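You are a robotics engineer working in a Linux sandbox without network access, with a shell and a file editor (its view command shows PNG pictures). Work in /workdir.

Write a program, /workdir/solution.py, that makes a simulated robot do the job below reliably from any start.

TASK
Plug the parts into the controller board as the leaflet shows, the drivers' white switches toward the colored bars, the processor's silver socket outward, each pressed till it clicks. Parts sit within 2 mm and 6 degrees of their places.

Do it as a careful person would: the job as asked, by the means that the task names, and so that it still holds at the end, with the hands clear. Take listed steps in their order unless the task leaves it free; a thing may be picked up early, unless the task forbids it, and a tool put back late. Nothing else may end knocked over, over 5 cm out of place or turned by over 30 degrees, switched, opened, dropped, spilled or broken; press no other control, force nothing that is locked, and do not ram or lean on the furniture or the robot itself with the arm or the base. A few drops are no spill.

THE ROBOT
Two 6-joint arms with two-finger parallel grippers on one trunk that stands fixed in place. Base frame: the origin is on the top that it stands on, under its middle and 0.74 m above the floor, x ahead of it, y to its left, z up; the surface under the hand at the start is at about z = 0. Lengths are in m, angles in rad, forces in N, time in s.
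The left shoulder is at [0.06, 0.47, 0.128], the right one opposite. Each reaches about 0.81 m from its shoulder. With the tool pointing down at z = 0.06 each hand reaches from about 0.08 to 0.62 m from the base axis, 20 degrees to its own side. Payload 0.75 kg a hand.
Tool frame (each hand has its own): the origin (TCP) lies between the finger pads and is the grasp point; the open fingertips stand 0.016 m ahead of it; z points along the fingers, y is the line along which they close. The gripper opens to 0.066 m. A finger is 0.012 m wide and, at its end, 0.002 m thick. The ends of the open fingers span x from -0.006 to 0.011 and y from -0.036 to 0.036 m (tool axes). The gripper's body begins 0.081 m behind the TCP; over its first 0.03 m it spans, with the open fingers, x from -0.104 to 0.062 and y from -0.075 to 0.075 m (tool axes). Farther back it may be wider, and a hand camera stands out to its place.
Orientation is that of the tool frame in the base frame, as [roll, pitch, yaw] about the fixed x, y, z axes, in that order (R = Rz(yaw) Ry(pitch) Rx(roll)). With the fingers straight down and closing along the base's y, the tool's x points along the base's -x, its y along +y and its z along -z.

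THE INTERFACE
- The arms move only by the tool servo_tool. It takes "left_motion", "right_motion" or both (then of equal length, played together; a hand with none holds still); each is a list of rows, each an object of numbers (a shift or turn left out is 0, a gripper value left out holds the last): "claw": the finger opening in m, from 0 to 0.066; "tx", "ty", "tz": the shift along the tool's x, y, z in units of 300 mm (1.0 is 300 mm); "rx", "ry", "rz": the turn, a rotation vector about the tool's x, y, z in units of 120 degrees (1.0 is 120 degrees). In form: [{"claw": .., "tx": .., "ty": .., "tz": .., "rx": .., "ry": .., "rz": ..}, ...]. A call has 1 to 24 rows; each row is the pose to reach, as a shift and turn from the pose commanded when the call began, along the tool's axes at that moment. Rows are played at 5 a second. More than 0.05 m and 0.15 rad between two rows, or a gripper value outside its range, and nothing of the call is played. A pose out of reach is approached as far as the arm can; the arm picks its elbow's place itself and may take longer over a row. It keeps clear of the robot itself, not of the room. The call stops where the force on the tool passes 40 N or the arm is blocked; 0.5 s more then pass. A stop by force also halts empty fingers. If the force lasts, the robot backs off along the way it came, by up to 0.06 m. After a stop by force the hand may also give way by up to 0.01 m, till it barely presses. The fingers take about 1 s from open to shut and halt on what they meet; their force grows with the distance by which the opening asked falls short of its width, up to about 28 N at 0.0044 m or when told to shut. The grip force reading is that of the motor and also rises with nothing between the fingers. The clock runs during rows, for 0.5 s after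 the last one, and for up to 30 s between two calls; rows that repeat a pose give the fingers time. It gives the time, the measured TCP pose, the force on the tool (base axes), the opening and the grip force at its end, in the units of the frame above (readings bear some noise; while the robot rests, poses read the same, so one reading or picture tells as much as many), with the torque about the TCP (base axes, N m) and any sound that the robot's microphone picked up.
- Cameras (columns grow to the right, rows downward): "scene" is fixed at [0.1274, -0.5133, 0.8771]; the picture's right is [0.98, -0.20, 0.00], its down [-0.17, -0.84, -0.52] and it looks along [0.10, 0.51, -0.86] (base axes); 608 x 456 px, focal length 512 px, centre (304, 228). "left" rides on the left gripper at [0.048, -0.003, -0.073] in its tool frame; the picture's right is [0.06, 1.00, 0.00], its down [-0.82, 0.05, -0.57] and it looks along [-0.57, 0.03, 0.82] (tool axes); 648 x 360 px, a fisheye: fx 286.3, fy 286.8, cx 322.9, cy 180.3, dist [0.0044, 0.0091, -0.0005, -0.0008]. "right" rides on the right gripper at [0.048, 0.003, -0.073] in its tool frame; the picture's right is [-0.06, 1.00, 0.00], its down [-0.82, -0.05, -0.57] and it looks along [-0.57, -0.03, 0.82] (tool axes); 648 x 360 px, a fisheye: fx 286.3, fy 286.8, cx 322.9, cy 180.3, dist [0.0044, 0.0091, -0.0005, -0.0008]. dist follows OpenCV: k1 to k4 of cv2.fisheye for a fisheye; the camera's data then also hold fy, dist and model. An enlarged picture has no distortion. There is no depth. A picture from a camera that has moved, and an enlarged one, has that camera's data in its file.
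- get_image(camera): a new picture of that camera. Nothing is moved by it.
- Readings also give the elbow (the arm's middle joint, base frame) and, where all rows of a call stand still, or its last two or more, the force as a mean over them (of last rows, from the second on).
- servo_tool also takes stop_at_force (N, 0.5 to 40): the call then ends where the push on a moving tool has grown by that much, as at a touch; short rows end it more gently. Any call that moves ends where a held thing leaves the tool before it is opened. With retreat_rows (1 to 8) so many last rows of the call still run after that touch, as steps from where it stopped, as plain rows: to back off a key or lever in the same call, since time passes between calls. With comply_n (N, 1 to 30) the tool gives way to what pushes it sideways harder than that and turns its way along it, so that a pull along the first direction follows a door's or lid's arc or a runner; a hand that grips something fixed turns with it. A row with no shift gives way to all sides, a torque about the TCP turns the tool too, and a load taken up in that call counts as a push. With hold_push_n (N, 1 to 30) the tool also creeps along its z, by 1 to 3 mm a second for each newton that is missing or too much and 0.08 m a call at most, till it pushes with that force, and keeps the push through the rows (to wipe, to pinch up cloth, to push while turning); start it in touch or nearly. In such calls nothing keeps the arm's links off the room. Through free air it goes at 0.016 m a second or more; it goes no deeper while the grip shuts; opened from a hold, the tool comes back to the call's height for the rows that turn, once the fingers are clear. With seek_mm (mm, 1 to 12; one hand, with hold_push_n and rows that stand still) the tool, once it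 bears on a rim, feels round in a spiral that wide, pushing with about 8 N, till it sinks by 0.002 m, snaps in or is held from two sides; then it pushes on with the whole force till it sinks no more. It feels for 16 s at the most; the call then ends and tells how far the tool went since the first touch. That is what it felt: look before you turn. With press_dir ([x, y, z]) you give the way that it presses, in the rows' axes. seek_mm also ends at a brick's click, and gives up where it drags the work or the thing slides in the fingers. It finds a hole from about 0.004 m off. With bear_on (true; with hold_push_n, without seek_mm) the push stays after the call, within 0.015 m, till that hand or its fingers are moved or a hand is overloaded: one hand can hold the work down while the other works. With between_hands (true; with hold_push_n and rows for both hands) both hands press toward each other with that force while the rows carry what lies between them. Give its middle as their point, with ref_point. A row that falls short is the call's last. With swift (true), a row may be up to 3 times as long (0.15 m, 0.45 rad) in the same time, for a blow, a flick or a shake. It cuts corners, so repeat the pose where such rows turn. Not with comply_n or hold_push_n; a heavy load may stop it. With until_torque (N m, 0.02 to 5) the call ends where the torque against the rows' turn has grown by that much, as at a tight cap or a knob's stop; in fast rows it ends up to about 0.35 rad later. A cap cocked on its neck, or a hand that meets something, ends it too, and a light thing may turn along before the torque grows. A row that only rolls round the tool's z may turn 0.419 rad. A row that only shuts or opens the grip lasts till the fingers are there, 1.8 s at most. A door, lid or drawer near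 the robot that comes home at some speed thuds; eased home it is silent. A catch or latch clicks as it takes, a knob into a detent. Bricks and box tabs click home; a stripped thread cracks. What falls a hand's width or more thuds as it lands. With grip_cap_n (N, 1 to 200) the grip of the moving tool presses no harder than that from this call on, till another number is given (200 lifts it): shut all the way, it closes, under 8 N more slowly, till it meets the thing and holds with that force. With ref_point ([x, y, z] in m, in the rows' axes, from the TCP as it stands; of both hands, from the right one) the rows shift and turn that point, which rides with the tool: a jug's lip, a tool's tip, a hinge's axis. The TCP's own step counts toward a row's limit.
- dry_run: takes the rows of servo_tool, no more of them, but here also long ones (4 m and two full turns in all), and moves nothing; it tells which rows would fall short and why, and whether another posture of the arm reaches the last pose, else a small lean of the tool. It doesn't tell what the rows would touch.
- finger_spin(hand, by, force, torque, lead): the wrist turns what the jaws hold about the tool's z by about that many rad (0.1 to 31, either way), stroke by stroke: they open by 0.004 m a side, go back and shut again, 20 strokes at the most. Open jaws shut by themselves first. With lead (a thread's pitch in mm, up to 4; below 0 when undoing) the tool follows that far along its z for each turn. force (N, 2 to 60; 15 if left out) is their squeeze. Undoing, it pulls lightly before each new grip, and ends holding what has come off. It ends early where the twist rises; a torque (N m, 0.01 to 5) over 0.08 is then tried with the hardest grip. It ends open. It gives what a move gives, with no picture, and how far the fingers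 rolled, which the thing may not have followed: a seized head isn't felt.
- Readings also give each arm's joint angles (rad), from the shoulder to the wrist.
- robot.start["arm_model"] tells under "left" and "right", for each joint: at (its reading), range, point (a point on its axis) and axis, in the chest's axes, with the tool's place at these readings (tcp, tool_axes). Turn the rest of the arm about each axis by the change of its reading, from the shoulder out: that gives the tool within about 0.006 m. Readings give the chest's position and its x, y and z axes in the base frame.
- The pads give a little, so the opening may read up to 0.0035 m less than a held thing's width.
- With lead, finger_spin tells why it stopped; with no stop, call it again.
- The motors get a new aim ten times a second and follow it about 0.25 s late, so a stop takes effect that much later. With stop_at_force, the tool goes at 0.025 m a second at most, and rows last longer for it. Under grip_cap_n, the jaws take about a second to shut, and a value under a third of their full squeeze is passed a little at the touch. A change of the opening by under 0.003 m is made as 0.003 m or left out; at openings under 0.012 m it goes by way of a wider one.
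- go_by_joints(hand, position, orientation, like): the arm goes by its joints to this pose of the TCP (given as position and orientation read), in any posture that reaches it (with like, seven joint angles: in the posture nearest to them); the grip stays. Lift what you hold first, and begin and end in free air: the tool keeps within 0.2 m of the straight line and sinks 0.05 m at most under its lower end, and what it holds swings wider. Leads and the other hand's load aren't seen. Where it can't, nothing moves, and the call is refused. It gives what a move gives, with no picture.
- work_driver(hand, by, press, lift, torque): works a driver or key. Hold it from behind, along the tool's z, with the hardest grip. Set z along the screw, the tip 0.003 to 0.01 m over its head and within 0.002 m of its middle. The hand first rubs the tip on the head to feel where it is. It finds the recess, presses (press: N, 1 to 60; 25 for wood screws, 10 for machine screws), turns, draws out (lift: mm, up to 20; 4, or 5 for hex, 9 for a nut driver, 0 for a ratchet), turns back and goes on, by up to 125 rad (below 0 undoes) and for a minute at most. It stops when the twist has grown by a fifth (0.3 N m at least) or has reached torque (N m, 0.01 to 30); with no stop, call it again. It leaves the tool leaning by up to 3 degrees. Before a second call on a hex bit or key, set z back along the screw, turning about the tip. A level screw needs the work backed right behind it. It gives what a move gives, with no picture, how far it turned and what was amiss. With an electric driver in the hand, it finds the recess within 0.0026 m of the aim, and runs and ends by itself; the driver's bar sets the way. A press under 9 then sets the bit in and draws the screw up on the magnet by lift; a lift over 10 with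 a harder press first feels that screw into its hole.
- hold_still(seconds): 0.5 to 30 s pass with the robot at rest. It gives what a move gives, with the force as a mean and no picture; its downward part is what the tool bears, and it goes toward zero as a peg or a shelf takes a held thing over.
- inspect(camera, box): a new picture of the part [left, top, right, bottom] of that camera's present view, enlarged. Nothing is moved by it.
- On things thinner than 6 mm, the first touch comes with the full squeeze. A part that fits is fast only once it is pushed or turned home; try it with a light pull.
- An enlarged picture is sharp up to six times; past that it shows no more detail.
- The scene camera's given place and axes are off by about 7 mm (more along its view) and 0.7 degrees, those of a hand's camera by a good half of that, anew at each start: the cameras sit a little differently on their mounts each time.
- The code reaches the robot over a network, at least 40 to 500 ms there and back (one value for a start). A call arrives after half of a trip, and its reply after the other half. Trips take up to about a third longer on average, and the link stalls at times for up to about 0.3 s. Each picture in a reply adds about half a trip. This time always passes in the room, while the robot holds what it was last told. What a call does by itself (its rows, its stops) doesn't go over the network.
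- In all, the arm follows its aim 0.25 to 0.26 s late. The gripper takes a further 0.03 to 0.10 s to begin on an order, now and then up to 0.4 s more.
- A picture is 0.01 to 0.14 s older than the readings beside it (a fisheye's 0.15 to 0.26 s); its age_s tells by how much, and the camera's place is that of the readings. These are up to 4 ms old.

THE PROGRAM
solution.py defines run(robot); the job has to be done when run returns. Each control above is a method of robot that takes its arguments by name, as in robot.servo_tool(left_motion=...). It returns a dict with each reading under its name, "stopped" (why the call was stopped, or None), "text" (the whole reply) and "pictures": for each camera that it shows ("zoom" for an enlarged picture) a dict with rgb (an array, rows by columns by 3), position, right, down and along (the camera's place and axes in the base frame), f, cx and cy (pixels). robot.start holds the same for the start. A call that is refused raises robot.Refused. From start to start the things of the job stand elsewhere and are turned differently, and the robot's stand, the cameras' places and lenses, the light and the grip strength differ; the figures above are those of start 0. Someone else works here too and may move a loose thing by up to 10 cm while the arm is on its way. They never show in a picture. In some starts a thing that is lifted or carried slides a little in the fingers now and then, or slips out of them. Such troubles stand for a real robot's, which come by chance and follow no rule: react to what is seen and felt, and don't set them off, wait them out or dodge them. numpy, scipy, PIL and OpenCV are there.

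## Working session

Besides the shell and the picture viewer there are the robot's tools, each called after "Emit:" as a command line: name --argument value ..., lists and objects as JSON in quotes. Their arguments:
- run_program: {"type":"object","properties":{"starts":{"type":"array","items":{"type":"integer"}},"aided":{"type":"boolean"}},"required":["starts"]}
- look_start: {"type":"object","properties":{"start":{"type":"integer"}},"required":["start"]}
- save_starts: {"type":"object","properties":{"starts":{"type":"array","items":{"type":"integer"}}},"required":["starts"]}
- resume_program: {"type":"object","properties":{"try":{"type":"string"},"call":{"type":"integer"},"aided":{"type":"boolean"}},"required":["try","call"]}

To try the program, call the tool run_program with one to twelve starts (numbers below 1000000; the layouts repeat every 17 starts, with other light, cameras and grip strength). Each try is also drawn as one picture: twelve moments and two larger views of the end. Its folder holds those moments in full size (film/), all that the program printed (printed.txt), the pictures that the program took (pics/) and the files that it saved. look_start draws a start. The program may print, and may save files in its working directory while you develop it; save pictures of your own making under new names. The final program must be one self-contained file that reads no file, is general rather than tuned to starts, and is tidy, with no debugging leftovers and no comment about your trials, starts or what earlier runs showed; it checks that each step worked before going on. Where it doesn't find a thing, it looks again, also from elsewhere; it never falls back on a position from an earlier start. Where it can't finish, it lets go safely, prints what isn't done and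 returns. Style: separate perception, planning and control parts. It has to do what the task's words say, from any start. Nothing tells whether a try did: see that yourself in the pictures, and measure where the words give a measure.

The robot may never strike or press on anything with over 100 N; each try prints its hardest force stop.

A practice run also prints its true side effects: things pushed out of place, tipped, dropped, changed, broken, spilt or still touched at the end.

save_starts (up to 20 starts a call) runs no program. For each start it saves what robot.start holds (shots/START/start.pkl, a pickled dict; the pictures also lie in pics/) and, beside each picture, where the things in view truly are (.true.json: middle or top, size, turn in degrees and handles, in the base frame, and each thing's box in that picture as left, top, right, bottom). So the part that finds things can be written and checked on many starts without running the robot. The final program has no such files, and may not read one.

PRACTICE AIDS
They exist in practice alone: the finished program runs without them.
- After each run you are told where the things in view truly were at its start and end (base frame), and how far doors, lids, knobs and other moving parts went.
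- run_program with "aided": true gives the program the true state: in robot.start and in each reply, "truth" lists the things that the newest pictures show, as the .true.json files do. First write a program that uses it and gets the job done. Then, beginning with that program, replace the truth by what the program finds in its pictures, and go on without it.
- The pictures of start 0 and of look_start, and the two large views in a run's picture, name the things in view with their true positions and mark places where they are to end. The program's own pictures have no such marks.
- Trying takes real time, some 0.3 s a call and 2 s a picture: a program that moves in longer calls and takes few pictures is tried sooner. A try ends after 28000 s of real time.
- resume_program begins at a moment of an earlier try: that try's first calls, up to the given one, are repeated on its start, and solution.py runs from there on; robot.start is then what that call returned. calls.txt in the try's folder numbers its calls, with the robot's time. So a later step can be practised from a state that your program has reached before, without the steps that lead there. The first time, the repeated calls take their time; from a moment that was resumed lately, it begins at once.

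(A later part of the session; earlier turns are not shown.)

```bash
cd /workdir; ls; cat mk.sh; wc -l src/*; cat exp/main.py
```

```text
__pycache__
exp
mk.sh
mont.py
old
pics
runs
shots
solution.py
src
start0
tmp
#!/bin/bash
# mk.sh exp/eN.py : experiment build ; mk.sh : final build (lines marked DEV are left out)
cd /workdir
if [ -z "$1" ]; then cat src/*.py | grep -v '# DEV$' > solution.py; else cat src/*.py exp/rec.py "$@" > solution.py; fi
python -m py_compile solution.py && wc -l solution.py
   107 src/a_geom.py
   136 src/b_shape.py
   173 src/c_models.py
   169 src/d_fit.py
   111 src/e_match.py
   118 src/f_calib.py
   325 src/g_scene.py
    48 src/h_chain.py
   171 src/i_room.py
   267 src/j_plan.py
   191 src/m_arm.py
   133 src/n_eyes.py
    50 src/o_hands.py
   124 src/p_plug.py
   301 src/q_job.py
  2424 total
def run(robot):
    try: Job(robot).do()
    finally: save_log()
```

```bash
cd /workdir; cat src/q_job.py src/p_plug.py src/o_hands.py
```

```text
# ======================================================================================
# Control: the job
# ======================================================================================

class Job:
    SURVEY = [(0.22, 0.22, 0.24, 0, 20), (0.18, 0.18, 0.24, 90, 20), (0.26, 0.3, 0.24, 90, -10), (0.42, 0.42, 0.24, 0, 0),
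              (0.42, 0.26, 0.24, 0, -10), (0.34, 0.06, 0.24, 0, 0)]
    FINGER_LOOKS = [(0.3, 0.3, 0.22), (0.26, 0.38, 0.22, 30), Hands.PARKED]
    CLOSE_LOOKS = [(0.18, 0), (0.26, 1), (0.22, 4)]       # the distance, and which of the viewpoints

    def __init__(self, robot):
        self.link = Link(robot)
        self.eyes = Eyes(self.link)
        self.scene, self.calibration = self.eyes.scene, self.eyes.calibration
        self.planner = Planner(self.scene)
        self.hands = Hands(self.link, self.planner)
        self.load = None      # what the working hand has taken up
        self.shunned = []     # the holds with which a move has failed
        self.pressed = []     # the slots at which a part has stuck, once for each time
        self.sweep = []       # the looks that cover the table, the next one first

    # ---- finding the board and the parts ----

    def begin(self):
        between_hands = np.mean([arm.tool[:3, 3] for arm in self.hands.arms.values()], axis=0)
        for side in SIDES:
            self.eyes.find_board(self.eyes.view_of(side, self.eyes.lenses[side]), between_hands)
        for side, arm in self.hands.arms.items():
            arm.anchor()
            pictures = []
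            for place in self.FINGER_LOOKS:
                self.hands.go_straight(arm, hand_pose(side, *place), stride=0.04)
                pictures.append(self.eyes.whole(side))
            self.eyes.learn_mount(side, pictures)
        views = [view for side in SIDES for view in self.tour(side)]
        if self.scene.board is None:
            raise Unseen("the controller board is not in sight")
        for view in views:
            self.scene.take_in(view)
        self.sweep = [(spot, *look) for look in ((0.25, 0), (0.19, 3)) for spot in self.planner.hiding_places()]

    def tour(self, side):
        """Takes a parked hand's camera over its half of the table and close over the board. Gives the views of the table."""
        def look_from(*place):
            self.hands.go_straight(self.hands.arms[side], hand_pose(side, *place), stride=0.04)
            view = self.eyes.wide(side)
            seen = self.scene.board is not None and self.eyes.see_board(view)
            if not seen and not self.calibration.board_sightings(side):
                self.eyes.find_board(view, view.aim_point(0) if self.scene.board is None else self.scene.board[:3, 3])
            return view

        views = [look_from(*place) for place in self.SURVEY]
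        if self.scene.board is not None:
            x, y = np.clip(self.scene.board[:2, 3] * (1, SIDES[side]), (0.3, 0.04), (0.36, 0.1))
            for number, place in enumerate([(0.13, -80, 0), (0.13, 75, -15), (0.18, 0, 0), (0.2, 40, 0), (0.2, -40, 0)]):
                if number < 2 or self.calibration.board_sightings(side) < 5:
                    look_from(x, y, *place)
        self.hands.go_straight(self.hands.arms[side], hand_pose(side, *Hands.PARKED), stride=0.04)
        return views

    def look_at(self, spot, distance, choice, sought):
        note(what="SEARCH", at=spot * 1e3)  # DEV
        viewpoints = self.planner.viewpoints(spot * (1, 1, 0), distance)
        viewpoints.sort(key=lambda viewpoint: viewpoint[0] != self.hands.working)
        if viewpoints:
            side, tool = viewpoints[choice % len(viewpoints)]
            self.hands.go_over(self.hands.take(side), tool, claw=0.066)
            self.eyes.survey(side, sought)

    def retrace(self, slots):
        """Looks where parts for these slots have vanished, as long as there are too few of them."""
        for lost in self.scene.lost[::-1]:
            needed = sum(slot.kind is lost.kind for slot in slots)
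            if needed:
                self.scene.lost.remove(lost)
            for look in self.CLOSE_LOOKS:
                if sum(part.kind is lost.kind for part in self.scene.loose) < needed:
                    self.look_at(lost.middle, *look, [lost.kind])

    def search(self, slots):
        """Looks again at the known parts for these slots, and then all over. Gives the first move that this allows, or None."""
        kinds = {slot.kind for slot in slots}
        spots = [part.middle for part in self.scene.loose if part.kind in kinds][:3]
        close_looks = [(spot, *look) for look in self.CLOSE_LOOKS for spot in spots]
        for _ in range(len(close_looks) + len(self.sweep)):
            if close_looks:
                self.look_at(*close_looks.pop(0), kinds)
            else:
                look = self.sweep.pop(0)      # a look that ends in a mishap is not tried again
                self.look_at(*look, kinds)
                self.sweep.append(look)
            move = self.planner.next_move(slots, self.shunned)
            if move:
                return move
        return None

    # ---- moving one part ----

    def approach(self, arm, move):
        """Brings a hand over a part. Gives the part's pose as seen from there, or None if it no longer lies as was planned for."""
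        part, planned = move.part, move.part.pose
        hover = self.planner.raised(arm.side, planned @ move.grip.tool, max(0.045, apply(planned @ move.grip.tool, FINGERTIP)[2] + 0.03))
        self.hands.go_over(arm, hover, claw=max(move.grip.width, 0.014) + MARGINS[0])
        view = self.eyes.survey(arm.side)
        distance, angle = gap(planned, part.pose)
        if part not in self.scene.loose or distance > 0.012 or angle > 10 * DEG:
            return None
        fit = fit_resting(view, part.kind, part.pose, self.scene.solids(without=part))
        note(what="pick", kind=part.kind.name, sup=fit.support, d=step_between(planned, view.camera @ fit.pose))  # DEV
        return shifted(part.pose, (view.camera @ fit.pose)[:3, 3] - part.pose[:3, 3])

    def drag(self, arm, move, lying):
        """Pulls a part along the table, between the fingers or, if it lies flat, under their shut tips."""
        start, end = lying @ move.grip.tool, dragged(move, lying)
        opening, lean = (move.grip.width + MARGINS[1], 0) if move.grip.width else (0.0, 2 * MM)
        self.hands.go_straight(arm, self.planner.raised(arm.side, shifted(start, 0.022 * Z), 0), claw=opening)
        for height in (12 * MM, 6 * MM, 4 * MM):
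            arm.step(shifted(start, height * Z))
        self.scene.loose.remove(move.part)
        self.scene.lost.append(Part(move.part.kind, move.goal))
        arm.step(shifted(start, -lean * Z), in_touch=True)
        arm.relax()
        arm.open(0.0)
        for spot in np.linspace(start[:3, 3], end[:3, 3], 9):
            level = max(arm.tool[2, 3], end[2, 3]) - lean if lean else end[2, 3]
            arm.step(pose((*spot[:2], level), start[:3, :3]), in_touch=True)
            note(what="drag", d=step_between(start, arm.tool), f=arm.force, w=arm.width * 1e3)  # DEV
        arm.relax()
        arm.open(opening)
        self.hands.rise(arm, 0.025)

    def pick(self, arm, move, lying):
        """Takes up a part. Gives the load, or None if there is no room for the fingers after all."""
        part, grip, goal = move.part, move.grip, lying @ move.grip.tool
        opening = HeightMap(self.scene, part).opening_for(shifted(part.pose @ grip.tool, MM * Z), grip.width)
        if not opening:
            return None
        self.hands.go_straight(arm, self.planner.raised(arm.side, shifted(goal, 0.022 * Z), 0), claw=opening)
        for height in (12 * MM, 4 * MM):
            arm.step(shifted(goal, height * Z))
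        gripped = arm.settle(goal) and arm.grasp(grip.width)
        note(what="atgrip", d=step_between(goal, arm.tool), bias=arm.bias * 1e3, w=arm.width * 1e3)  # DEV
        self.scene.loose.remove(part)
        if not gripped:
            self.scene.lost.append(part)
            raise Mishap(f"the {part.kind.name} was not gripped")
        held = inverse(arm.tool) @ lying
        return Load(part.kind, grip, shifted(held, -apply(held, apply(grip.tool, FINGERTIP))[1] * Y))

    def set_down(self, arm, load, goal):
        self.hands.go_over(arm, shifted(goal, 0.016 * Z) @ inverse(load.pose), load)
        with contextlib.suppress(Unseen):
            self.eyes.see_load(arm.side, load)
        for height in (8 * MM, 3 * MM):
            arm.step(shifted(goal, height * Z) @ inverse(load.pose))
        arm.step(shifted(goal, -1.5 * MM * Z) @ inverse(load.pose), in_touch=True)
        arm.relax()
        note(what="setdown", d=step_between(goal, arm.tool @ load.pose))  # DEV
        record = self.scene.loose if load.kind.symmetric else self.scene.lost      # a keyed part is looked over afresh
        record.append(Part(load.kind, levelled(arm.tool @ load.pose, goal)))
        self.let_go(arm)

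    def plug(self, arm, load, slot, goal):
        seat = nearest_seat(slot, inverse(self.scene.board) @ goal)
        insertion = Insertion(arm, self.eyes, load, seat)
        self.hands.go_over(arm, insertion.tool_at(14 * MM), load)
        insertion.look()
        for offset in Insertion.OFFSETS:
            if not self.planner.can_plug(arm.side, load, self.scene.board @ seat):
                raise Mishap(f"the {load.kind.name} has slid too far in the fingers")
            if insertion.attempt(offset):
                break
        else:
            raise Mishap(f"the {load.kind.name} does not go into {slot.name}")
        self.scene.placed[slot] = seat if insertion.clicked else insertion.placed
        if insertion.clicked:
            self.scene.clicked.add(slot)
        self.let_go(arm)
        self.hands.rise(arm, 0.022)
        self.check(arm, slot)

    def check(self, arm, slot):
        """Looks at a part that was left in its socket. If it does not stand there, it counts as loose again."""
        seen = self.eyes.see_in_socket(arm.side, slot)
        miss = None if seen is None else step_between(nearest_seat(slot, seen), seen)
        if slot in self.scene.clicked and (seen is None or np.linalg.norm(miss[:3]) < 3.5 * MM):
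            return
        self.scene.clicked.discard(slot)
        if seen is not None and sideways(miss) < 2.5 * MM and np.linalg.norm(miss[3:]) < 15 * DEG:
            self.scene.placed[slot] = seen
            return
        left = self.scene.placed.pop(slot)
        (self.scene.lost if seen is None else self.scene.loose).append(Part(slot.kind, self.scene.board @ (left if seen is None else seen)))

    def press(self, slot):
        """Presses home a part that stands in its socket. If that does not help, it is to be taken out and plugged in anew."""
        self.pressed.append(slot)
        choice = self.planner.pressing_pose(slot, self.hands.working)
        if choice is None or self.pressed.count(slot) % 3 == 0:
            self.scene.loose.append(Part(slot.kind, self.scene.board @ self.scene.placed.pop(slot)))
            return
        side, tool, opening = choice
        arm = self.hands.take(side)
        self.hands.go_over(arm, shifted(tool, 0.02 * Z), claw=opening)
        if press_with_fingertips(arm, tool):
            self.scene.clicked.add(slot)
            self.scene.placed[slot] = nearest_seat(slot, self.scene.placed[slot])
        self.hands.rise(arm, 0.025)
        arm.open(0.05)
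        self.check(arm, slot)

    def carry_out(self, move):
        arm = self.hands.take(move.side)
        self.shunned.append((move.part.kind, move.side, move.grip))
        with contextlib.suppress(Dropped):
            lying = self.approach(arm, move)
            if lying is not None and move.drags:
                self.drag(arm, move, lying)
            elif lying is not None:
                self.load = self.pick(arm, move, lying)
            if self.load and move.slot:
                self.plug(arm, self.load, move.slot, move.goal)
            elif self.load:
                self.set_down(arm, self.load, move.goal)
        self.shunned.pop()
        if self.load:
            raise Mishap(f"the {self.load.kind.name} slipped out of the fingers")

    def let_go(self, arm):
        opening, self.load = self.load.grip.width + MARGINS[1], None
        arm.open(opening)

    def free(self):
        """After a mishap: sets down what the working hand still holds, and draws the hand up."""
        if not self.hands.working:
            return
        arm = self.hands.arms[self.hands.working]
        for _ in range(3):
            with contextlib.suppress(Mishap):
                arm.anchor()
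                move = arm.held_width and self.planner.way_to_table(arm.side, self.load, arm.tool @ self.load.pose)
                if move:
                    self.set_down(arm, self.load, move.goal)
                break
        with contextlib.suppress(Mishap):
            if self.load:
                self.scene.lost.append(Part(self.load.kind, arm.tool @ self.load.pose))
                self.let_go(arm)
            else:
                arm.open(min(arm.width + 0.008, 0.066))
            self.hands.rise(arm, 0.025)

    # ---- the leaflet's steps ----

    def advance(self, slots):
        """Does the next thing that these slots need. Tells whether there was anything that could be done."""
        standing = [slot for slot in slots if slot in self.scene.placed and slot not in self.scene.clicked]
        empty = [slot for slot in slots if slot not in self.scene.placed]
        if standing:
            self.press(standing[0])
            return True
        self.retrace(empty)
        move = self.planner.next_move(empty, self.shunned) or self.search(empty)
        if move:
            TAG[0] = move.slot.name if move.slot else "table"  # DEV
            note(what="MOVE", kind=move.part.kind.name, side=move.side, at=move.part.middle * 1e3, w=move.grip.width * 1e3, tilt=tilt_of(move.goal @ move.grip.tool, -1) / DEG)  # DEV
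            self.carry_out(move)
        return move is not None

    def fill(self, slots):
        """Works on one step of the leaflet. Tells whether all its parts have clicked home."""
        for _ in range(4 * len(slots) + 12):
            try:
                if self.scene.clicked.issuperset(slots) or not self.advance(slots):
                    break
            except Mishap as mishap:
                print(f"Trying again: {mishap}.")
                note(what="MISHAP", text=str(mishap))  # DEV
                self.free()
        return self.scene.clicked.issuperset(slots)

    def do(self):
        try:
            self.begin()
            note(what="survey", n=len(self.scene.loose))  # DEV
            for slots in LEAFLET_STEPS:
                if not self.fill(slots):
                    continue  # DEV
                    break
            self.hands.park()
        except Mishap as mishap:
            print(f"Stopped: {mishap}.")
            self.free()
        undone = [f"{slot.kind.name} in {slot.name}" for slots in LEAFLET_STEPS for slot in slots if slot not in self.scene.clicked]
        print("Not done: " + ", ".join(undone) if undone else "All parts are plugged in and have clicked.")


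def run(robot):
    Job(robot).do()


# ======================================================================================
# Control: getting a part into its socket
# ======================================================================================

PUSHES = (8, 14, 20, 26, 32, 38)      # as asked of the joints' springs; their friction takes a third of it


def sideways(miss):
    return np.linalg.norm(miss[:2])


class Insertion:
    """Lands a held part's pins on the mouth of its socket, and pushes until it clicks."""

    OFFSETS = np.array([(0, 0), (0, 0), (0.6, 0.6), (-0.6, -0.6), (0.6, -0.6), (-0.6, 0.6)]) * MM

    def __init__(self, arm, eyes, load, seat):
        self.arm, self.eyes, self.load = arm, eyes, load
        self.mouth = shifted(seat, load.kind.stroke * Z)
        self.board = eyes.scene.board
        arm.link.listen()

    @property
    def clicked(self):
        return self.arm.link.clicked

    @property
    def placed(self):
        """The part's pose on the board, if it lies in the fingers as it was last seen."""
        return inverse(self.board) @ self.arm.tool @ self.load.pose

    @property
    def miss(self):
        return step_between(self.mouth, self.placed)

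    @property
    def has_entered(self):
        miss = self.miss
        return miss[2] < -1.2 * MM and sideways(miss) < 2 * MM and np.linalg.norm(miss[3:]) < 14 * DEG

    def tool_at(self, height, offset=(0, 0)):
        return self.board @ shifted(self.mouth, np.r_[offset, height]) @ inverse(self.load.pose)

    def look(self):
        self.board = self.eyes.see_load(self.arm.side, self.load)
        note(what="look", d=self.miss)  # DEV

    def attempt(self, offset):
        """Tells whether the part has gone into its socket, home or not. If it has not, it is lifted off again."""
        for height in (8 * MM, 5 * MM, 4 * MM):
            self.arm.step(self.tool_at(height, offset))
            note(what="hover", d=self.miss)  # DEV
        self.look()
        if self._land(offset):
            self._push()
        self.arm.relax()
        if not self.clicked:
            self.look()
        if self.clicked or self.has_entered:
            return True
        lift = self.arm.fine_turns((self.board @ self.placed)[:3, 3], max(10 * MM - self.miss[2], 5 * MM) * Z)
        self.arm.travel([self.arm.angles + lift], stride=0.005)
        self.look()
        return False

    def _trust_touch(self, height):
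        """The pins touched the mouth at this supposed height. A picture is least sure along its line of sight, so the error lies there."""
        arm = self.arm
        sight = unit(self.load.pose[:3, 3] - arm.calibration.mounts[arm.side][:3, 3])
        self.load.pose = shifted(self.load.pose, sight * height / max(0.6, -arm.tool[2, :3] @ sight))
        note(what="touch", h=height * 1e3)  # DEV

    def _land(self, offset):
        """Dabs the pins on the socket, correcting the aim each time, until they come down at the right spot."""
        arm, axes = self.arm, self.board[:3, :3]
        spot = apply(self.board @ self.mouth, np.zeros(3)) + axes @ np.r_[offset, 0]
        landing = arm.angles + arm.fine_turns(spot, spot - (arm.tool @ self.load.pose)[:3, 3])
        for count in range(7):
            arm.dab(landing, spot, lift=5 * MM, depth=4 * MM)
            miss = self.miss[:3] - np.r_[offset, 0]
            note(what="dab", d=self.miss, f=arm.force)  # DEV
            if miss[2] > 1.8 * MM and count < 2:
                self._trust_touch(miss[2])
                landing = landing + arm.fine_turns(spot, miss[2] * Z)
                miss = self.miss[:3] - np.r_[offset, 0]
            elif sideways(miss) < (0.55 + 0.05 * count) * MM or miss[2] < -3 * MM and sideways(miss) < 1.2 * MM and self.load.kind is BLOCK:
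                return True
            landing = landing - max(0.4, 1 / (count + 1.4)) * arm.fine_turns(spot, axes @ (miss * (1, 1, 0)))
        return False

    def _push(self):
        """Pushes harder and harder. It ends at the click, or where the part sticks, strays or slides in the fingers."""
        start = miss = self.miss
        stroke = self.load.kind.stroke
        for force in PUSHES:
            tool = self.tool_at(miss[2] - 0.5 * MM, miss[:2])
            bearable = self.arm.push(tool, apply(tool, FINGERTIP), -force * Z)
            progress, miss = miss[2] - self.miss[2], self.miss
            note(what="push", n=force, d=miss, f=self.arm.force, click=self.clicked)  # DEV
            sticks = force > PUSHES[0] and progress < 0.4 * MM and miss[2] > 1.5 * MM - stroke
            strays = sideways(miss - start) > 1.8 * MM
            slides = miss[2] < -(stroke + 2.5 * MM if self.load.grip.central else stroke / 2)
            if sticks and not self.clicked and start[2] - miss[2] < 1.3 * MM and self.load.kind is not BLOCK:
                self._trust_touch(miss[2] + 0.5 * MM)
            if self.clicked or sticks or strays or slides or not bearable:
                return


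def press_with_fingertips(arm, tool):
    """Presses down on what lies under the fingertips at this pose. Tells whether it clicked."""
    arm.link.listen()
    for height in (10 * MM, 5 * MM, 3 * MM):
        arm.step(shifted(tool, height * Z))
    arm.step(shifted(tool, -MM * Z), in_touch=True)
    for force in PUSHES + (44,):
        bearable = arm.push(shifted(tool, (arm.tool[2, 3] - tool[2, 3]) * Z), apply(tool, FINGERTIP), -force * Z)
        miss = step_between(tool, arm.tool)
        note(what="press", n=force, d=miss, f=arm.force, click=arm.link.clicked)  # DEV
        if arm.link.clicked or not bearable or sideways(miss) > 4 * MM or miss[2] < -10 * MM:
            break
    arm.relax()
    return arm.link.clicked


# ======================================================================================
# Control: getting about
# ======================================================================================

def hand_pose(side, x, y, z, yaw=0, lean_back=0):
    """A pose of the left hand, or its mirror image for the right one."""
    return pose((x, SIDES[side] * y, z), about_z(SIDES[side] * yaw * DEG) @ about_y(lean_back * DEG) @ POINTING_DOWN)


class Hands:
    """Moves one arm at a time over the table, with the other one parked."""

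    PARKED = (0.35, 0.42, 0.22)

    def __init__(self, link, planner):
        self.planner, self.calibration = planner, planner.calibration
        self.arms = {side: Arm(link, self.calibration, side) for side in SIDES}
        self.working = None

    def take(self, side):
        if self.working != side:
            self.park()
        self.working = side
        return self.arms[side]

    def park(self):
        if self.working:
            self.go_over(self.arms[self.working], hand_pose(self.working, *self.PARKED))
        self.working = None

    def go_straight(self, arm, tool, stride=0.03, claw=None):
        arm.travel([self.calibration.angles_for(arm.side, tool)], claw, stride)

    def rise(self, arm, height):
        self.go_straight(arm, self.planner.raised(arm.side, shifted(arm.tool, height * Z), 0), stride=0.012)

    def go_over(self, arm, tool, load=None, claw=None):
        """Lifts the hand clear, brings it round over a pose and comes down to that."""
        points, height = finger_points(0.04), CARRY_HEIGHT
        if load:
            points = np.vstack([points, apply(load.pose, load.kind.shape.corners)])
            height += max(apply(end, FINGERTIP)[2] - apply(end, points)[:, 2].min() for end in (arm.tool, tool))
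        lifts = [self.planner.raised(arm.side, arm.tool, height)]
        if apply(arm.tool, FINGERTIP)[2] < height - 0.02:
            lifts.insert(0, self.planner.raised(arm.side, shifted(arm.tool, 0.02 * Z), 0))
        way = [self.calibration.angles_for(arm.side, lift) for lift in lifts]
        way += self.planner.route(arm.side, way[-1], self.planner.raised(arm.side, tool, height), points)
        arm.travel(way + [self.calibration.angles_for(arm.side, self.planner.raised(arm.side, tool, 0))], claw)
```

```bash
cd /workdir; cat src/m_arm.py src/n_eyes.py; cat exp/rec.py exp/drop.py
```

```text
# ======================================================================================
# Control: the arms
# ======================================================================================

class Mishap(Exception):
    """A step did not work out."""


class Dropped(Mishap):
    """The fingers have lost what they held."""


class Stopped(Mishap):
    """The robot has stopped a move."""


class Unseen(Mishap):
    """A picture does not show a thing where it should be."""


class Link:
    """The robot's controls, with the newest readings and the sounds of parts going home and coming out."""

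    def __init__(self, robot):
        self.robot, self.readings, self.sounds = robot, robot.start, []

    def call(self, name, **arguments):
        try:
            reply = getattr(self.robot, name)(**arguments)
        except self.robot.Refused as refusal:
            raise Mishap(f"{name} was refused: {refusal}") from refusal
        if "left_position" in reply:
            self.readings = reply
        self.sounds += re.findall("snap|click|pop", str(reply.get("heard")))
        return reply

    def listen(self):
        self.sounds = []

    @property
    def clicked(self):
        """Whether a part has clicked home since listening began, and has not popped out again."""
        return bool(self.sounds) and self.sounds[-1] != "pop"

    def tool_reading(self, side):
        rotation = Rotation.from_euler("xyz", self.readings[f"{side}_orientation"]).as_matrix()
        return pose(self.readings[f"{side}_position"], rotation)


class Arm:
    """Brings a tool to true poses. The joints are springs with friction, so the command has to lead them."""

    SPRING = np.array([50, 320, 280, 37, 37, 20])
    WEIGHT = np.array([0, 13, 8, 0, 0, 0])            # what each spring bears, as a weight at the tool
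    FRICTION = np.array([4, 0, 0, 1, 1, 5]) * 1e-3    # as the lag that it causes
    GEAR_FRICTION = np.array([0, 0.58, 0.85, 0, 0, 0])  # as a share of the sag
    LEARNING = np.array([0.5, 0.5, 0.4, 0.4, 0.4, 0.5])
    STILL = np.array([0.3, 0.2, 1.5, 2, 2, 3]) * 1e-3
    FINE = [1, 3, 4]

    def __init__(self, link, calibration, side):
        self.link, self.calibration, self.side = link, calibration, side
        self.chain = calibration.chains[side]
        self.bias = np.zeros(6)
        self.held_width = None
        self.command = link.tool_reading(side)

    @property
    def width(self):
        return self.link.readings[f"{self.side}_width"]

    @property
    def force(self):
        return np.array(self.link.readings[f"{self.side}_force"])

    @property
    def angles(self):
        return self.chain.angles(self.link.tool_reading(self.side))

    @property
    def tool(self):
        return self.calibration.tool(self.side, self.angles)

    def anchor(self):
        """Commands the present pose outright, since rows count from a command that cannot be read."""
        readings = self.link.readings
        self.command = self.link.tool_reading(self.side)
        self.link.call("go_by_joints", hand=self.side, position=list(readings[f"{self.side}_position"]),
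                       orientation=list(readings[f"{self.side}_orientation"]), like=list(readings[f"{self.side}_joint angles"]))

    def _play(self, poses, claw=None):
        for first in range(0, len(poses), 24):
            rows = []
            for goal in poses[first:first + 24]:
                step = inverse(self.command) @ goal
                values = np.r_[step[:3, 3] / 0.3, turn_vector(step[:3, :3]) / (120 * DEG)]
                rows.append(dict(zip(("tx", "ty", "tz", "rx", "ry", "rz"), values.tolist())))
                if claw is not None:
                    rows[-1]["claw"] = float(claw)
            stopped = self.link.call("servo_tool", **{f"{self.side}_motion": rows})["stopped"]
            self.command = self.link.tool_reading(self.side) if stopped else goal
            if self.held_width and self.width < max(self.held_width - 0.0045, 0.001):
                self.held_width = None
                raise Dropped("the part slipped out of the fingers")
            if stopped:
                raise Stopped(f"the {self.side} arm was stopped: {stopped}")

    def _run_through(self, aims, stride, rest, claw=None):
        """Plays straight lines in the joints from the command through these angles, then rests for some rows."""
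        poses, start = [], self.chain.angles(self.command)
        for end in aims:
            line = [self.chain.forward(angles) for angles in np.linspace(start, end, 9)]
            length = max(max(distance, angle / 3) for distance, angle in map(gap, line, line[1:]))
            poses += [self.chain.forward(angles) for angles in np.linspace(start, end, int(8 * length / stride) + 2)[1:]]
            start = end
        self._play(poses + poses[-1:] * rest, claw)

    def _aim(self, angles, way):
        """The command under which the joints come to rest at these angles, each moving in its given way."""
        sag = self.WEIGHT * self.chain.jacobian(angles)[2] / self.SPRING
        friction = self.FRICTION + self.GEAR_FRICTION * np.abs(sag)
        return np.clip(angles + sag + self.bias + way * friction, self.chain.LOW - 0.02, self.chain.HIGH + 0.02)

    def travel(self, waypoints, claw=None, stride=0.03):
        """A long move through joint angles, which ends within a few millimetres."""
        way = np.sign(waypoints[-1] - ([self.angles] + waypoints)[-2])
        self._run_through([self._aim(angles, 0) for angles in waypoints[:-1]] + [self._aim(waypoints[-1], way)], stride, 3, claw)

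    def _angles_for(self, tool):
        angles = self.calibration.angles_for(self.side, tool)
        if self.chain.room(angles) < -0.04:
            raise Mishap(f"the {self.side} arm does not reach the place")
        return angles

    def step(self, tool, in_touch=False):
        """A short move. What it misses by in free air is learnt for the next one."""
        goal = self._angles_for(tool)
        way = np.sign(goal - self.angles) * (np.abs(goal - self.angles) > self.STILL)
        self._run_through([np.where(way, self._aim(goal, way), self.chain.angles(self.command))], 0.006, 3)
        if not in_touch:
            self.bias = np.clip(self.bias + self.LEARNING * np.abs(way) * np.clip(goal - self.angles, -0.015, 0.015), -0.03, 0.03)

    def settle(self, tool):
        """Steps toward a pose until the tool is close to it. Tells whether it got there."""
        bias = self.bias
        for tolerance in (0.9, 1.0, 1.3, 1.6, 2.0, 2.8):
            self.step(tool)
            if gap(self.tool, tool)[0] < tolerance * MM:
                return True
        self.bias = bias
        return False

    def push(self, tool, point, force):
        """Leans on the joints' springs so that, at this pose, a point on the tool exerts a force. Tells whether more may be asked."""
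        goal = self._angles_for(tool)
        slopes = carried(self.chain.jacobian(goal + self.calibration.offsets[self.side]), point - tool[:3, 3])
        lead = slopes[:3].T @ force / self.SPRING
        try:
            self._run_through([self._aim(goal, np.clip(lead / 0.006, -1, 1)) + lead], 0.002, 2)
        except Stopped:
            return False
        return self.force[2] < 30

    def fine_turns(self, point, shift):
        """Turns of the shoulder and the wrist that shift a point on the tool. The other joints stick too much for fine work."""
        slopes = carried(self.chain.jacobian(self.angles + self.calibration.offsets[self.side]), point - self.tool[:3, 3])[:3]
        turns = np.zeros(6)
        turns[self.FINE] = np.linalg.solve(slopes[:, self.FINE].T @ slopes[:, self.FINE] + 1e-4 * np.eye(3), slopes[:, self.FINE].T @ shift)
        return turns

    def dab(self, angles, point, lift, depth):
        """Lifts a point on the tool above where these angles put it, and comes down to press lightly there."""
        up, way = self.fine_turns(point, Z), np.eye(6)[1]
        top, bottom = (self._aim(angles + height * up, np.sign(height) * way) for height in (lift, -depth))
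        line = np.vstack([np.linspace(self.chain.angles(self.command), top, 3)[1:], np.linspace(top, bottom, 5), bottom])
        self._play([self.chain.forward(aim) for aim in line])

    def relax(self):
        self._run_through([self._aim(self.angles, 0)], 0.004, 2)

    def grasp(self, width):
        """Shuts the fingers. Tells whether they hold something of this width."""
        self._play([self.command] * 4, 0.0)
        self.held_width = width if -0.0036 < self.width - width < 0.002 else None
        return self.held_width is not None

    def open(self, opening):
        self.held_width = None
        self._play([self.command] * 3, opening)


# ======================================================================================
# Control: looking
# ======================================================================================

class Eyes:
    """Takes the hands' pictures and keeps the calibration and the scene up to date with them."""

    GOOD_BOARD_FIT, SURE_BOARD_FIT = 0.57, 0.7

    def __init__(self, link):
        self.link, start = link, link.readings
        self.lenses = {side: Picture(start["pictures"][side]) for side in SIDES}
        chains = {side: Chain(start["arm_model"][side], np.array(start["chest position"])) for side in SIDES}
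        mounts = {side: inverse(link.tool_reading(side)) @ self.lenses[side].stated_pose for side in SIDES}
        self.calibration = Calibration(chains, mounts)
        self.scene = Scene(self.calibration)
        self.gains = {side: np.ones(3) for side in SIDES}

    def whole(self, side):
        return Picture(self.link.call("get_image", camera=side)["pictures"][side])

    def learn_mount(self, side, pictures):
        """Places a camera on its hand by where it shows the open fingers. The plainest backdrop gives the best fit."""
        stated, model = inverse(self.calibration.mounts[side]), fingers(self.link.readings[f"{side}_width"])
        guesses = [shifted(stated, np.array(steps) * (3.5, 3.5, 5.5) * MM) for steps in outward(2, 2, 2)]
        fits = [fit_pose(picture, model, guess, 10, stiffness(0.005, 0.4 * DEG), backdrop=TABLE_COLOUR) for picture in pictures for guess in guesses]
        note(what="mount", sups=np.array([[100 * f.support for f in fits[k * 125:k * 125 + 125]] for k in range(len(pictures))]).max(1), d=step_between(stated, best_of(*fits).pose))  # DEV
        self.calibration.learn(side, None, best_of(*fits), "fingers")

    def _angles(self, side):
        return self.calibration.chains[side].angles(self.link.tool_reading(side))

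    def view_of(self, side, picture):
        gain = table_gain(picture)
        self.gains[side] = self.gains[side] if gain is None else gain
        return View(self.calibration, side, self._angles(side), self.link.readings[f"{side}_width"], picture, self.gains[side])

    def _zoom(self, side, corners):
        lens = self.lenses[side]
        corners = np.clip(corners, 0, (lens.width, lens.height)).astype(int)
        reply = self.link.call("inspect", camera=side, box=corners.ravel().tolist())
        return self.view_of(side, Picture(reply["pictures"]["zoom"]))

    def wide(self, side):
        """The upper middle of the fisheye's view, which the fingers leave free."""
        lens = self.lenses[side]
        return self._zoom(side, np.array([[0.25, 0], [0.75, 0.5]]) * (lens.width, lens.height))

    def close(self, side, point, radius):
        seen, lens = apply(inverse(self.calibration.camera(side, self._angles(side))), point), self.lenses[side]
        half = min(radius / np.linalg.norm(seen) * lens.focal[0], 150)
        middle = np.clip(lens.project(seen), 40, (lens.width - 40, lens.height - 40))
        return self._zoom(side, np.array([middle - half, middle + half]))

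    def find_board(self, view, around):
        """Searches a picture for the board, widely about a point, and places it roughly. Tells whether it is there."""
        fit = search_board(view, around, 0.2, np.arange(0, 360, 6) * DEG)
        if not self._bears_out(fit, 800):
            return False
        if self.scene.board is None:
            self.calibration.board = levelled(view.camera @ fit.pose, np.eye(4))
        rough = Fit(fit.pose, fit.support, fit.count, stiffness(0.005, 2.5 * DEG))
        self.calibration.learn(view.side, view.angles, rough, "board")
        return True

    def see_board(self, view, solids=()):
        """The board's fit to a picture, or None."""
        board = self.scene.board
        solids = self.scene.placed_solids() + [part.solid for part in self.scene.loose] + list(solids)
        fit = fit_board(view, board, 0.003, solids)
        if fit.count > 150 and fit.support < self.SURE_BOARD_FIT:
            fit = best_of(fit, fit_board(view, board, 0.008, solids))
        if fit.count > 800 and fit.support < self.SURE_BOARD_FIT:
            yaws = heading(board[:, 0]) + np.arange(-9, 10, 3) * DEG
            fit = best_of(fit, search_board(view, board[:3, 3], 0.06, yaws, solids))
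        sure = fit.support > self.SURE_BOARD_FIT and fit.count > 800
        surprise = self.calibration.surprise(view.side, view.angles, fit)
        if not sure and (not self._bears_out(fit) or surprise > 40):
            return None
        if surprise > 100 and self.calibration.board_sightings(view.side) > 8:
            note(what="BOARDMOVED", d=step_between(board, view.camera @ fit.pose), s=surprise)  # DEV
            self.calibration.move_board(levelled(view.camera @ fit.pose, np.eye(4)))
        self.calibration.learn(view.side, view.angles, fit, "board")
        return fit

    def _bears_out(self, fit, least_count=150):
        return fit.support > self.GOOD_BOARD_FIT and fit.count > least_count

    def see_load(self, side, load):
        """Finds how a part lies in the fingers, where it may have slid or turned. Gives the board's pose in that picture."""
        shape, to_camera = load.kind.shape, inverse(self.calibration.mounts[side])
        placed = self.calibration.tool(side, self._angles(side)) @ load.pose
        view = self.close(side, apply(placed, shape.middle * (1, 1, 0.5)), shape.radius + 0.022)
        reach = view.reach_for(1.5 * MM, placed[:3, 3])

        def fit_from(x, z, tilt):
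            guess = pose(FINGERTIP + np.array([x, 0, z]) * 3 * MM, about_y(tilt * 12 * DEG)) @ shifted(load.pose, -FINGERTIP)
            depth_sigma = 1.5 if x or z or tilt else 0.4
            return fit_pose(view.picture, shape, to_camera @ guess, reach, stiffness(np.array([3, 3, depth_sigma]) * MM, 0.1), view.occluders())

        fit = first_good(itertools.starmap(fit_from, outward(3, 2, 2)), max(0.65, load.support - 0.05))
        note(what="held", sup=fit.support, d=step_between(load.pose, inverse(to_camera) @ fit.pose))  # DEV
        if fit.support < 0.5:
            raise Unseen(f"the {load.kind.name} does not show as expected in the fingers")
        board = self.see_board(view, [(shape, view.camera @ fit.pose)])
        note(what="board", sup=board.support if board else 0, b=step_between(self.scene.board, view.camera @ board.pose) if board else np.zeros(6))  # DEV
        load.pose, load.support = self.calibration.mounts[side] @ fit.pose, fit.support
        return view.camera @ board.pose if board else self.scene.board

    def see_in_socket(self, side, slot):
        """The pose on the board of the part that was left in a slot, or None if it does not show there."""
        shape, left = slot.kind.shape, self.scene.placed[slot]
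        view = self.close(side, apply(self.scene.board @ left, shape.middle), shape.radius + 0.025)
        board = self.see_board(view)
        board = view.camera @ board.pose if board else self.scene.board
        occluders = view.occluders([(PLAIN_BOARD, board)] + self.scene.placed_solids(without=slot))
        halfway = shifted(nearest_seat(slot, left), slot.kind.stroke / 2 * Z)
        guesses = [left] + [shifted(halfway, np.array(steps) * 3 * MM) for steps in outward(2, 2, 1)]
        reach = view.reach_for(2 * MM, apply(board, left[:3, 3]))
        prior, enough = (stiffness(0.0005, 0.01), 0.58) if slot in self.scene.clicked else (stiffness(0.003, 0.1), 0.75)
        fit = first_good((fit_pose(view.picture, shape, inverse(view.camera) @ board @ guess, reach, prior, occluders)
                          for guess in guesses), enough)
        seen = inverse(board) @ view.camera @ fit.pose
        note(what="socket", sup=fit.support, click=slot in self.scene.clicked, d=step_between(nearest_seat(slot, left), seen))  # DEV
        return seen if fit.support > 0.55 else None

    def survey(self, side, sought=()):
        view = self.wide(side)
        self.see_board(view)
        self.scene.take_in(view, sought)
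        return view

# ---- development recorder (not part of the final program) ----
import pickle, time
np.set_printoptions(precision=4,suppress=True,linewidth=200)
LOG=[];TAG=[None]
def _rec(name,kw,r):
    e={k:v for k,v in r.items() if k!='pictures'}
    e['pics']={k:{a:(b if a!='rgb' else cv2.imencode('.png',b)[1]) for a,b in p.items()} for k,p in r.get('pictures',{}).items()}
    e.update(call=name,kw=kw,n=len(LOG),tag=TAG[0]);LOG.append(e)
_call=Link.call
def _logged(self,name,**kw):
    if not LOG: _rec('start',{},self.robot.start)
    r=_call(self,name,**kw);_rec(name,kw,r);return r
Link.call=_logged
def note(**kw): LOG[-1].setdefault('notes',[]).append(kw)
def save_log(): pickle.dump(LOG,open('log.pkl','wb'))
import copy
STATE={}
_init=Eyes.__init__
def _eyes_init(self,link): _init(self,link);STATE['eyes']=self
Eyes.__init__=_eyes_init
_zoom=Eyes._zoom
def _zoom_logged(self,side,corners):
    v=_zoom(self,side,corners);c,s=self.calibration,self.scene
    LOG[-1]['state']=dict(side=side,angles=v.angles,opening=self.link.readings[side+'_width'],gain=v.gain,offsets=dict(c.offsets),mounts=dict(c.mounts),board=c.board,covariance=c.covariance,
        loose=[(p.kind.name,p.pose) for p in s.loose],placed={k.name:p for k,p in s.placed.items()},lost=[(p.kind.name,p.pose) for p in s.lost])
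    return v
Eyes._zoom=_zoom_logged
_see_load=Eyes.see_load
def _see_load_logged(self,side,load):
    before=(load.kind.name,load.pose,load.grip.tool,load.grip.width,load.support)
    try: return _see_load(self,side,load)
    finally: LOG[-1]['load']=before
Eyes.see_load=_see_load_logged
# dev lab: the fingers are opened now and then in mid-carry, to test the recovery
_travel=Arm.travel
DROP=dict(rng=None,p=0.14)
def _dropping(self,waypoints,claw=None,stride=0.03):
    rng=DROP['rng']
    if self.held_width and len(waypoints)>=3 and rng.random()<DROP['p']:
        way=[self.angles]+waypoints[:-1]
        lengths=np.cumsum([0]+[gap(self.chain.forward(a),self.chain.forward(b))[0] for a,b in zip(way,way[1:])])
        at=rng.uniform(0.01,0.06) if rng.random()<0.4 else rng.uniform(0.05,1)*lengths[-1]
        k=min(np.searchsorted(lengths,at),len(way)-1);share=np.clip((at-lengths[k-1])/max(lengths[k]-lengths[k-1],1e-6),0,1)
        _travel(self,way[1:k]+[way[k-1]+share*(way[k]-way[k-1])],claw,stride)
        note(what='DROP',at=apply(self.tool,FINGERTIP)*1e3)
        self._play([self.command]*3,self.held_width+0.008);self._play([self.command]*5,0.0)
        return
    _travel(self,waypoints,claw,stride)
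Arm.travel=_dropping
def run(robot):
    DROP['rng']=np.random.default_rng(int(abs(np.sum(robot.start['left_joint angles']))*1e6)+int(robot.start['pictures']['left']['rgb'].sum()))
    try: Job(robot).do()
    finally: save_log()
```

```bash
cd /workdir; ./mk.sh exp/main.py
```

```text
2461 solution.py
```

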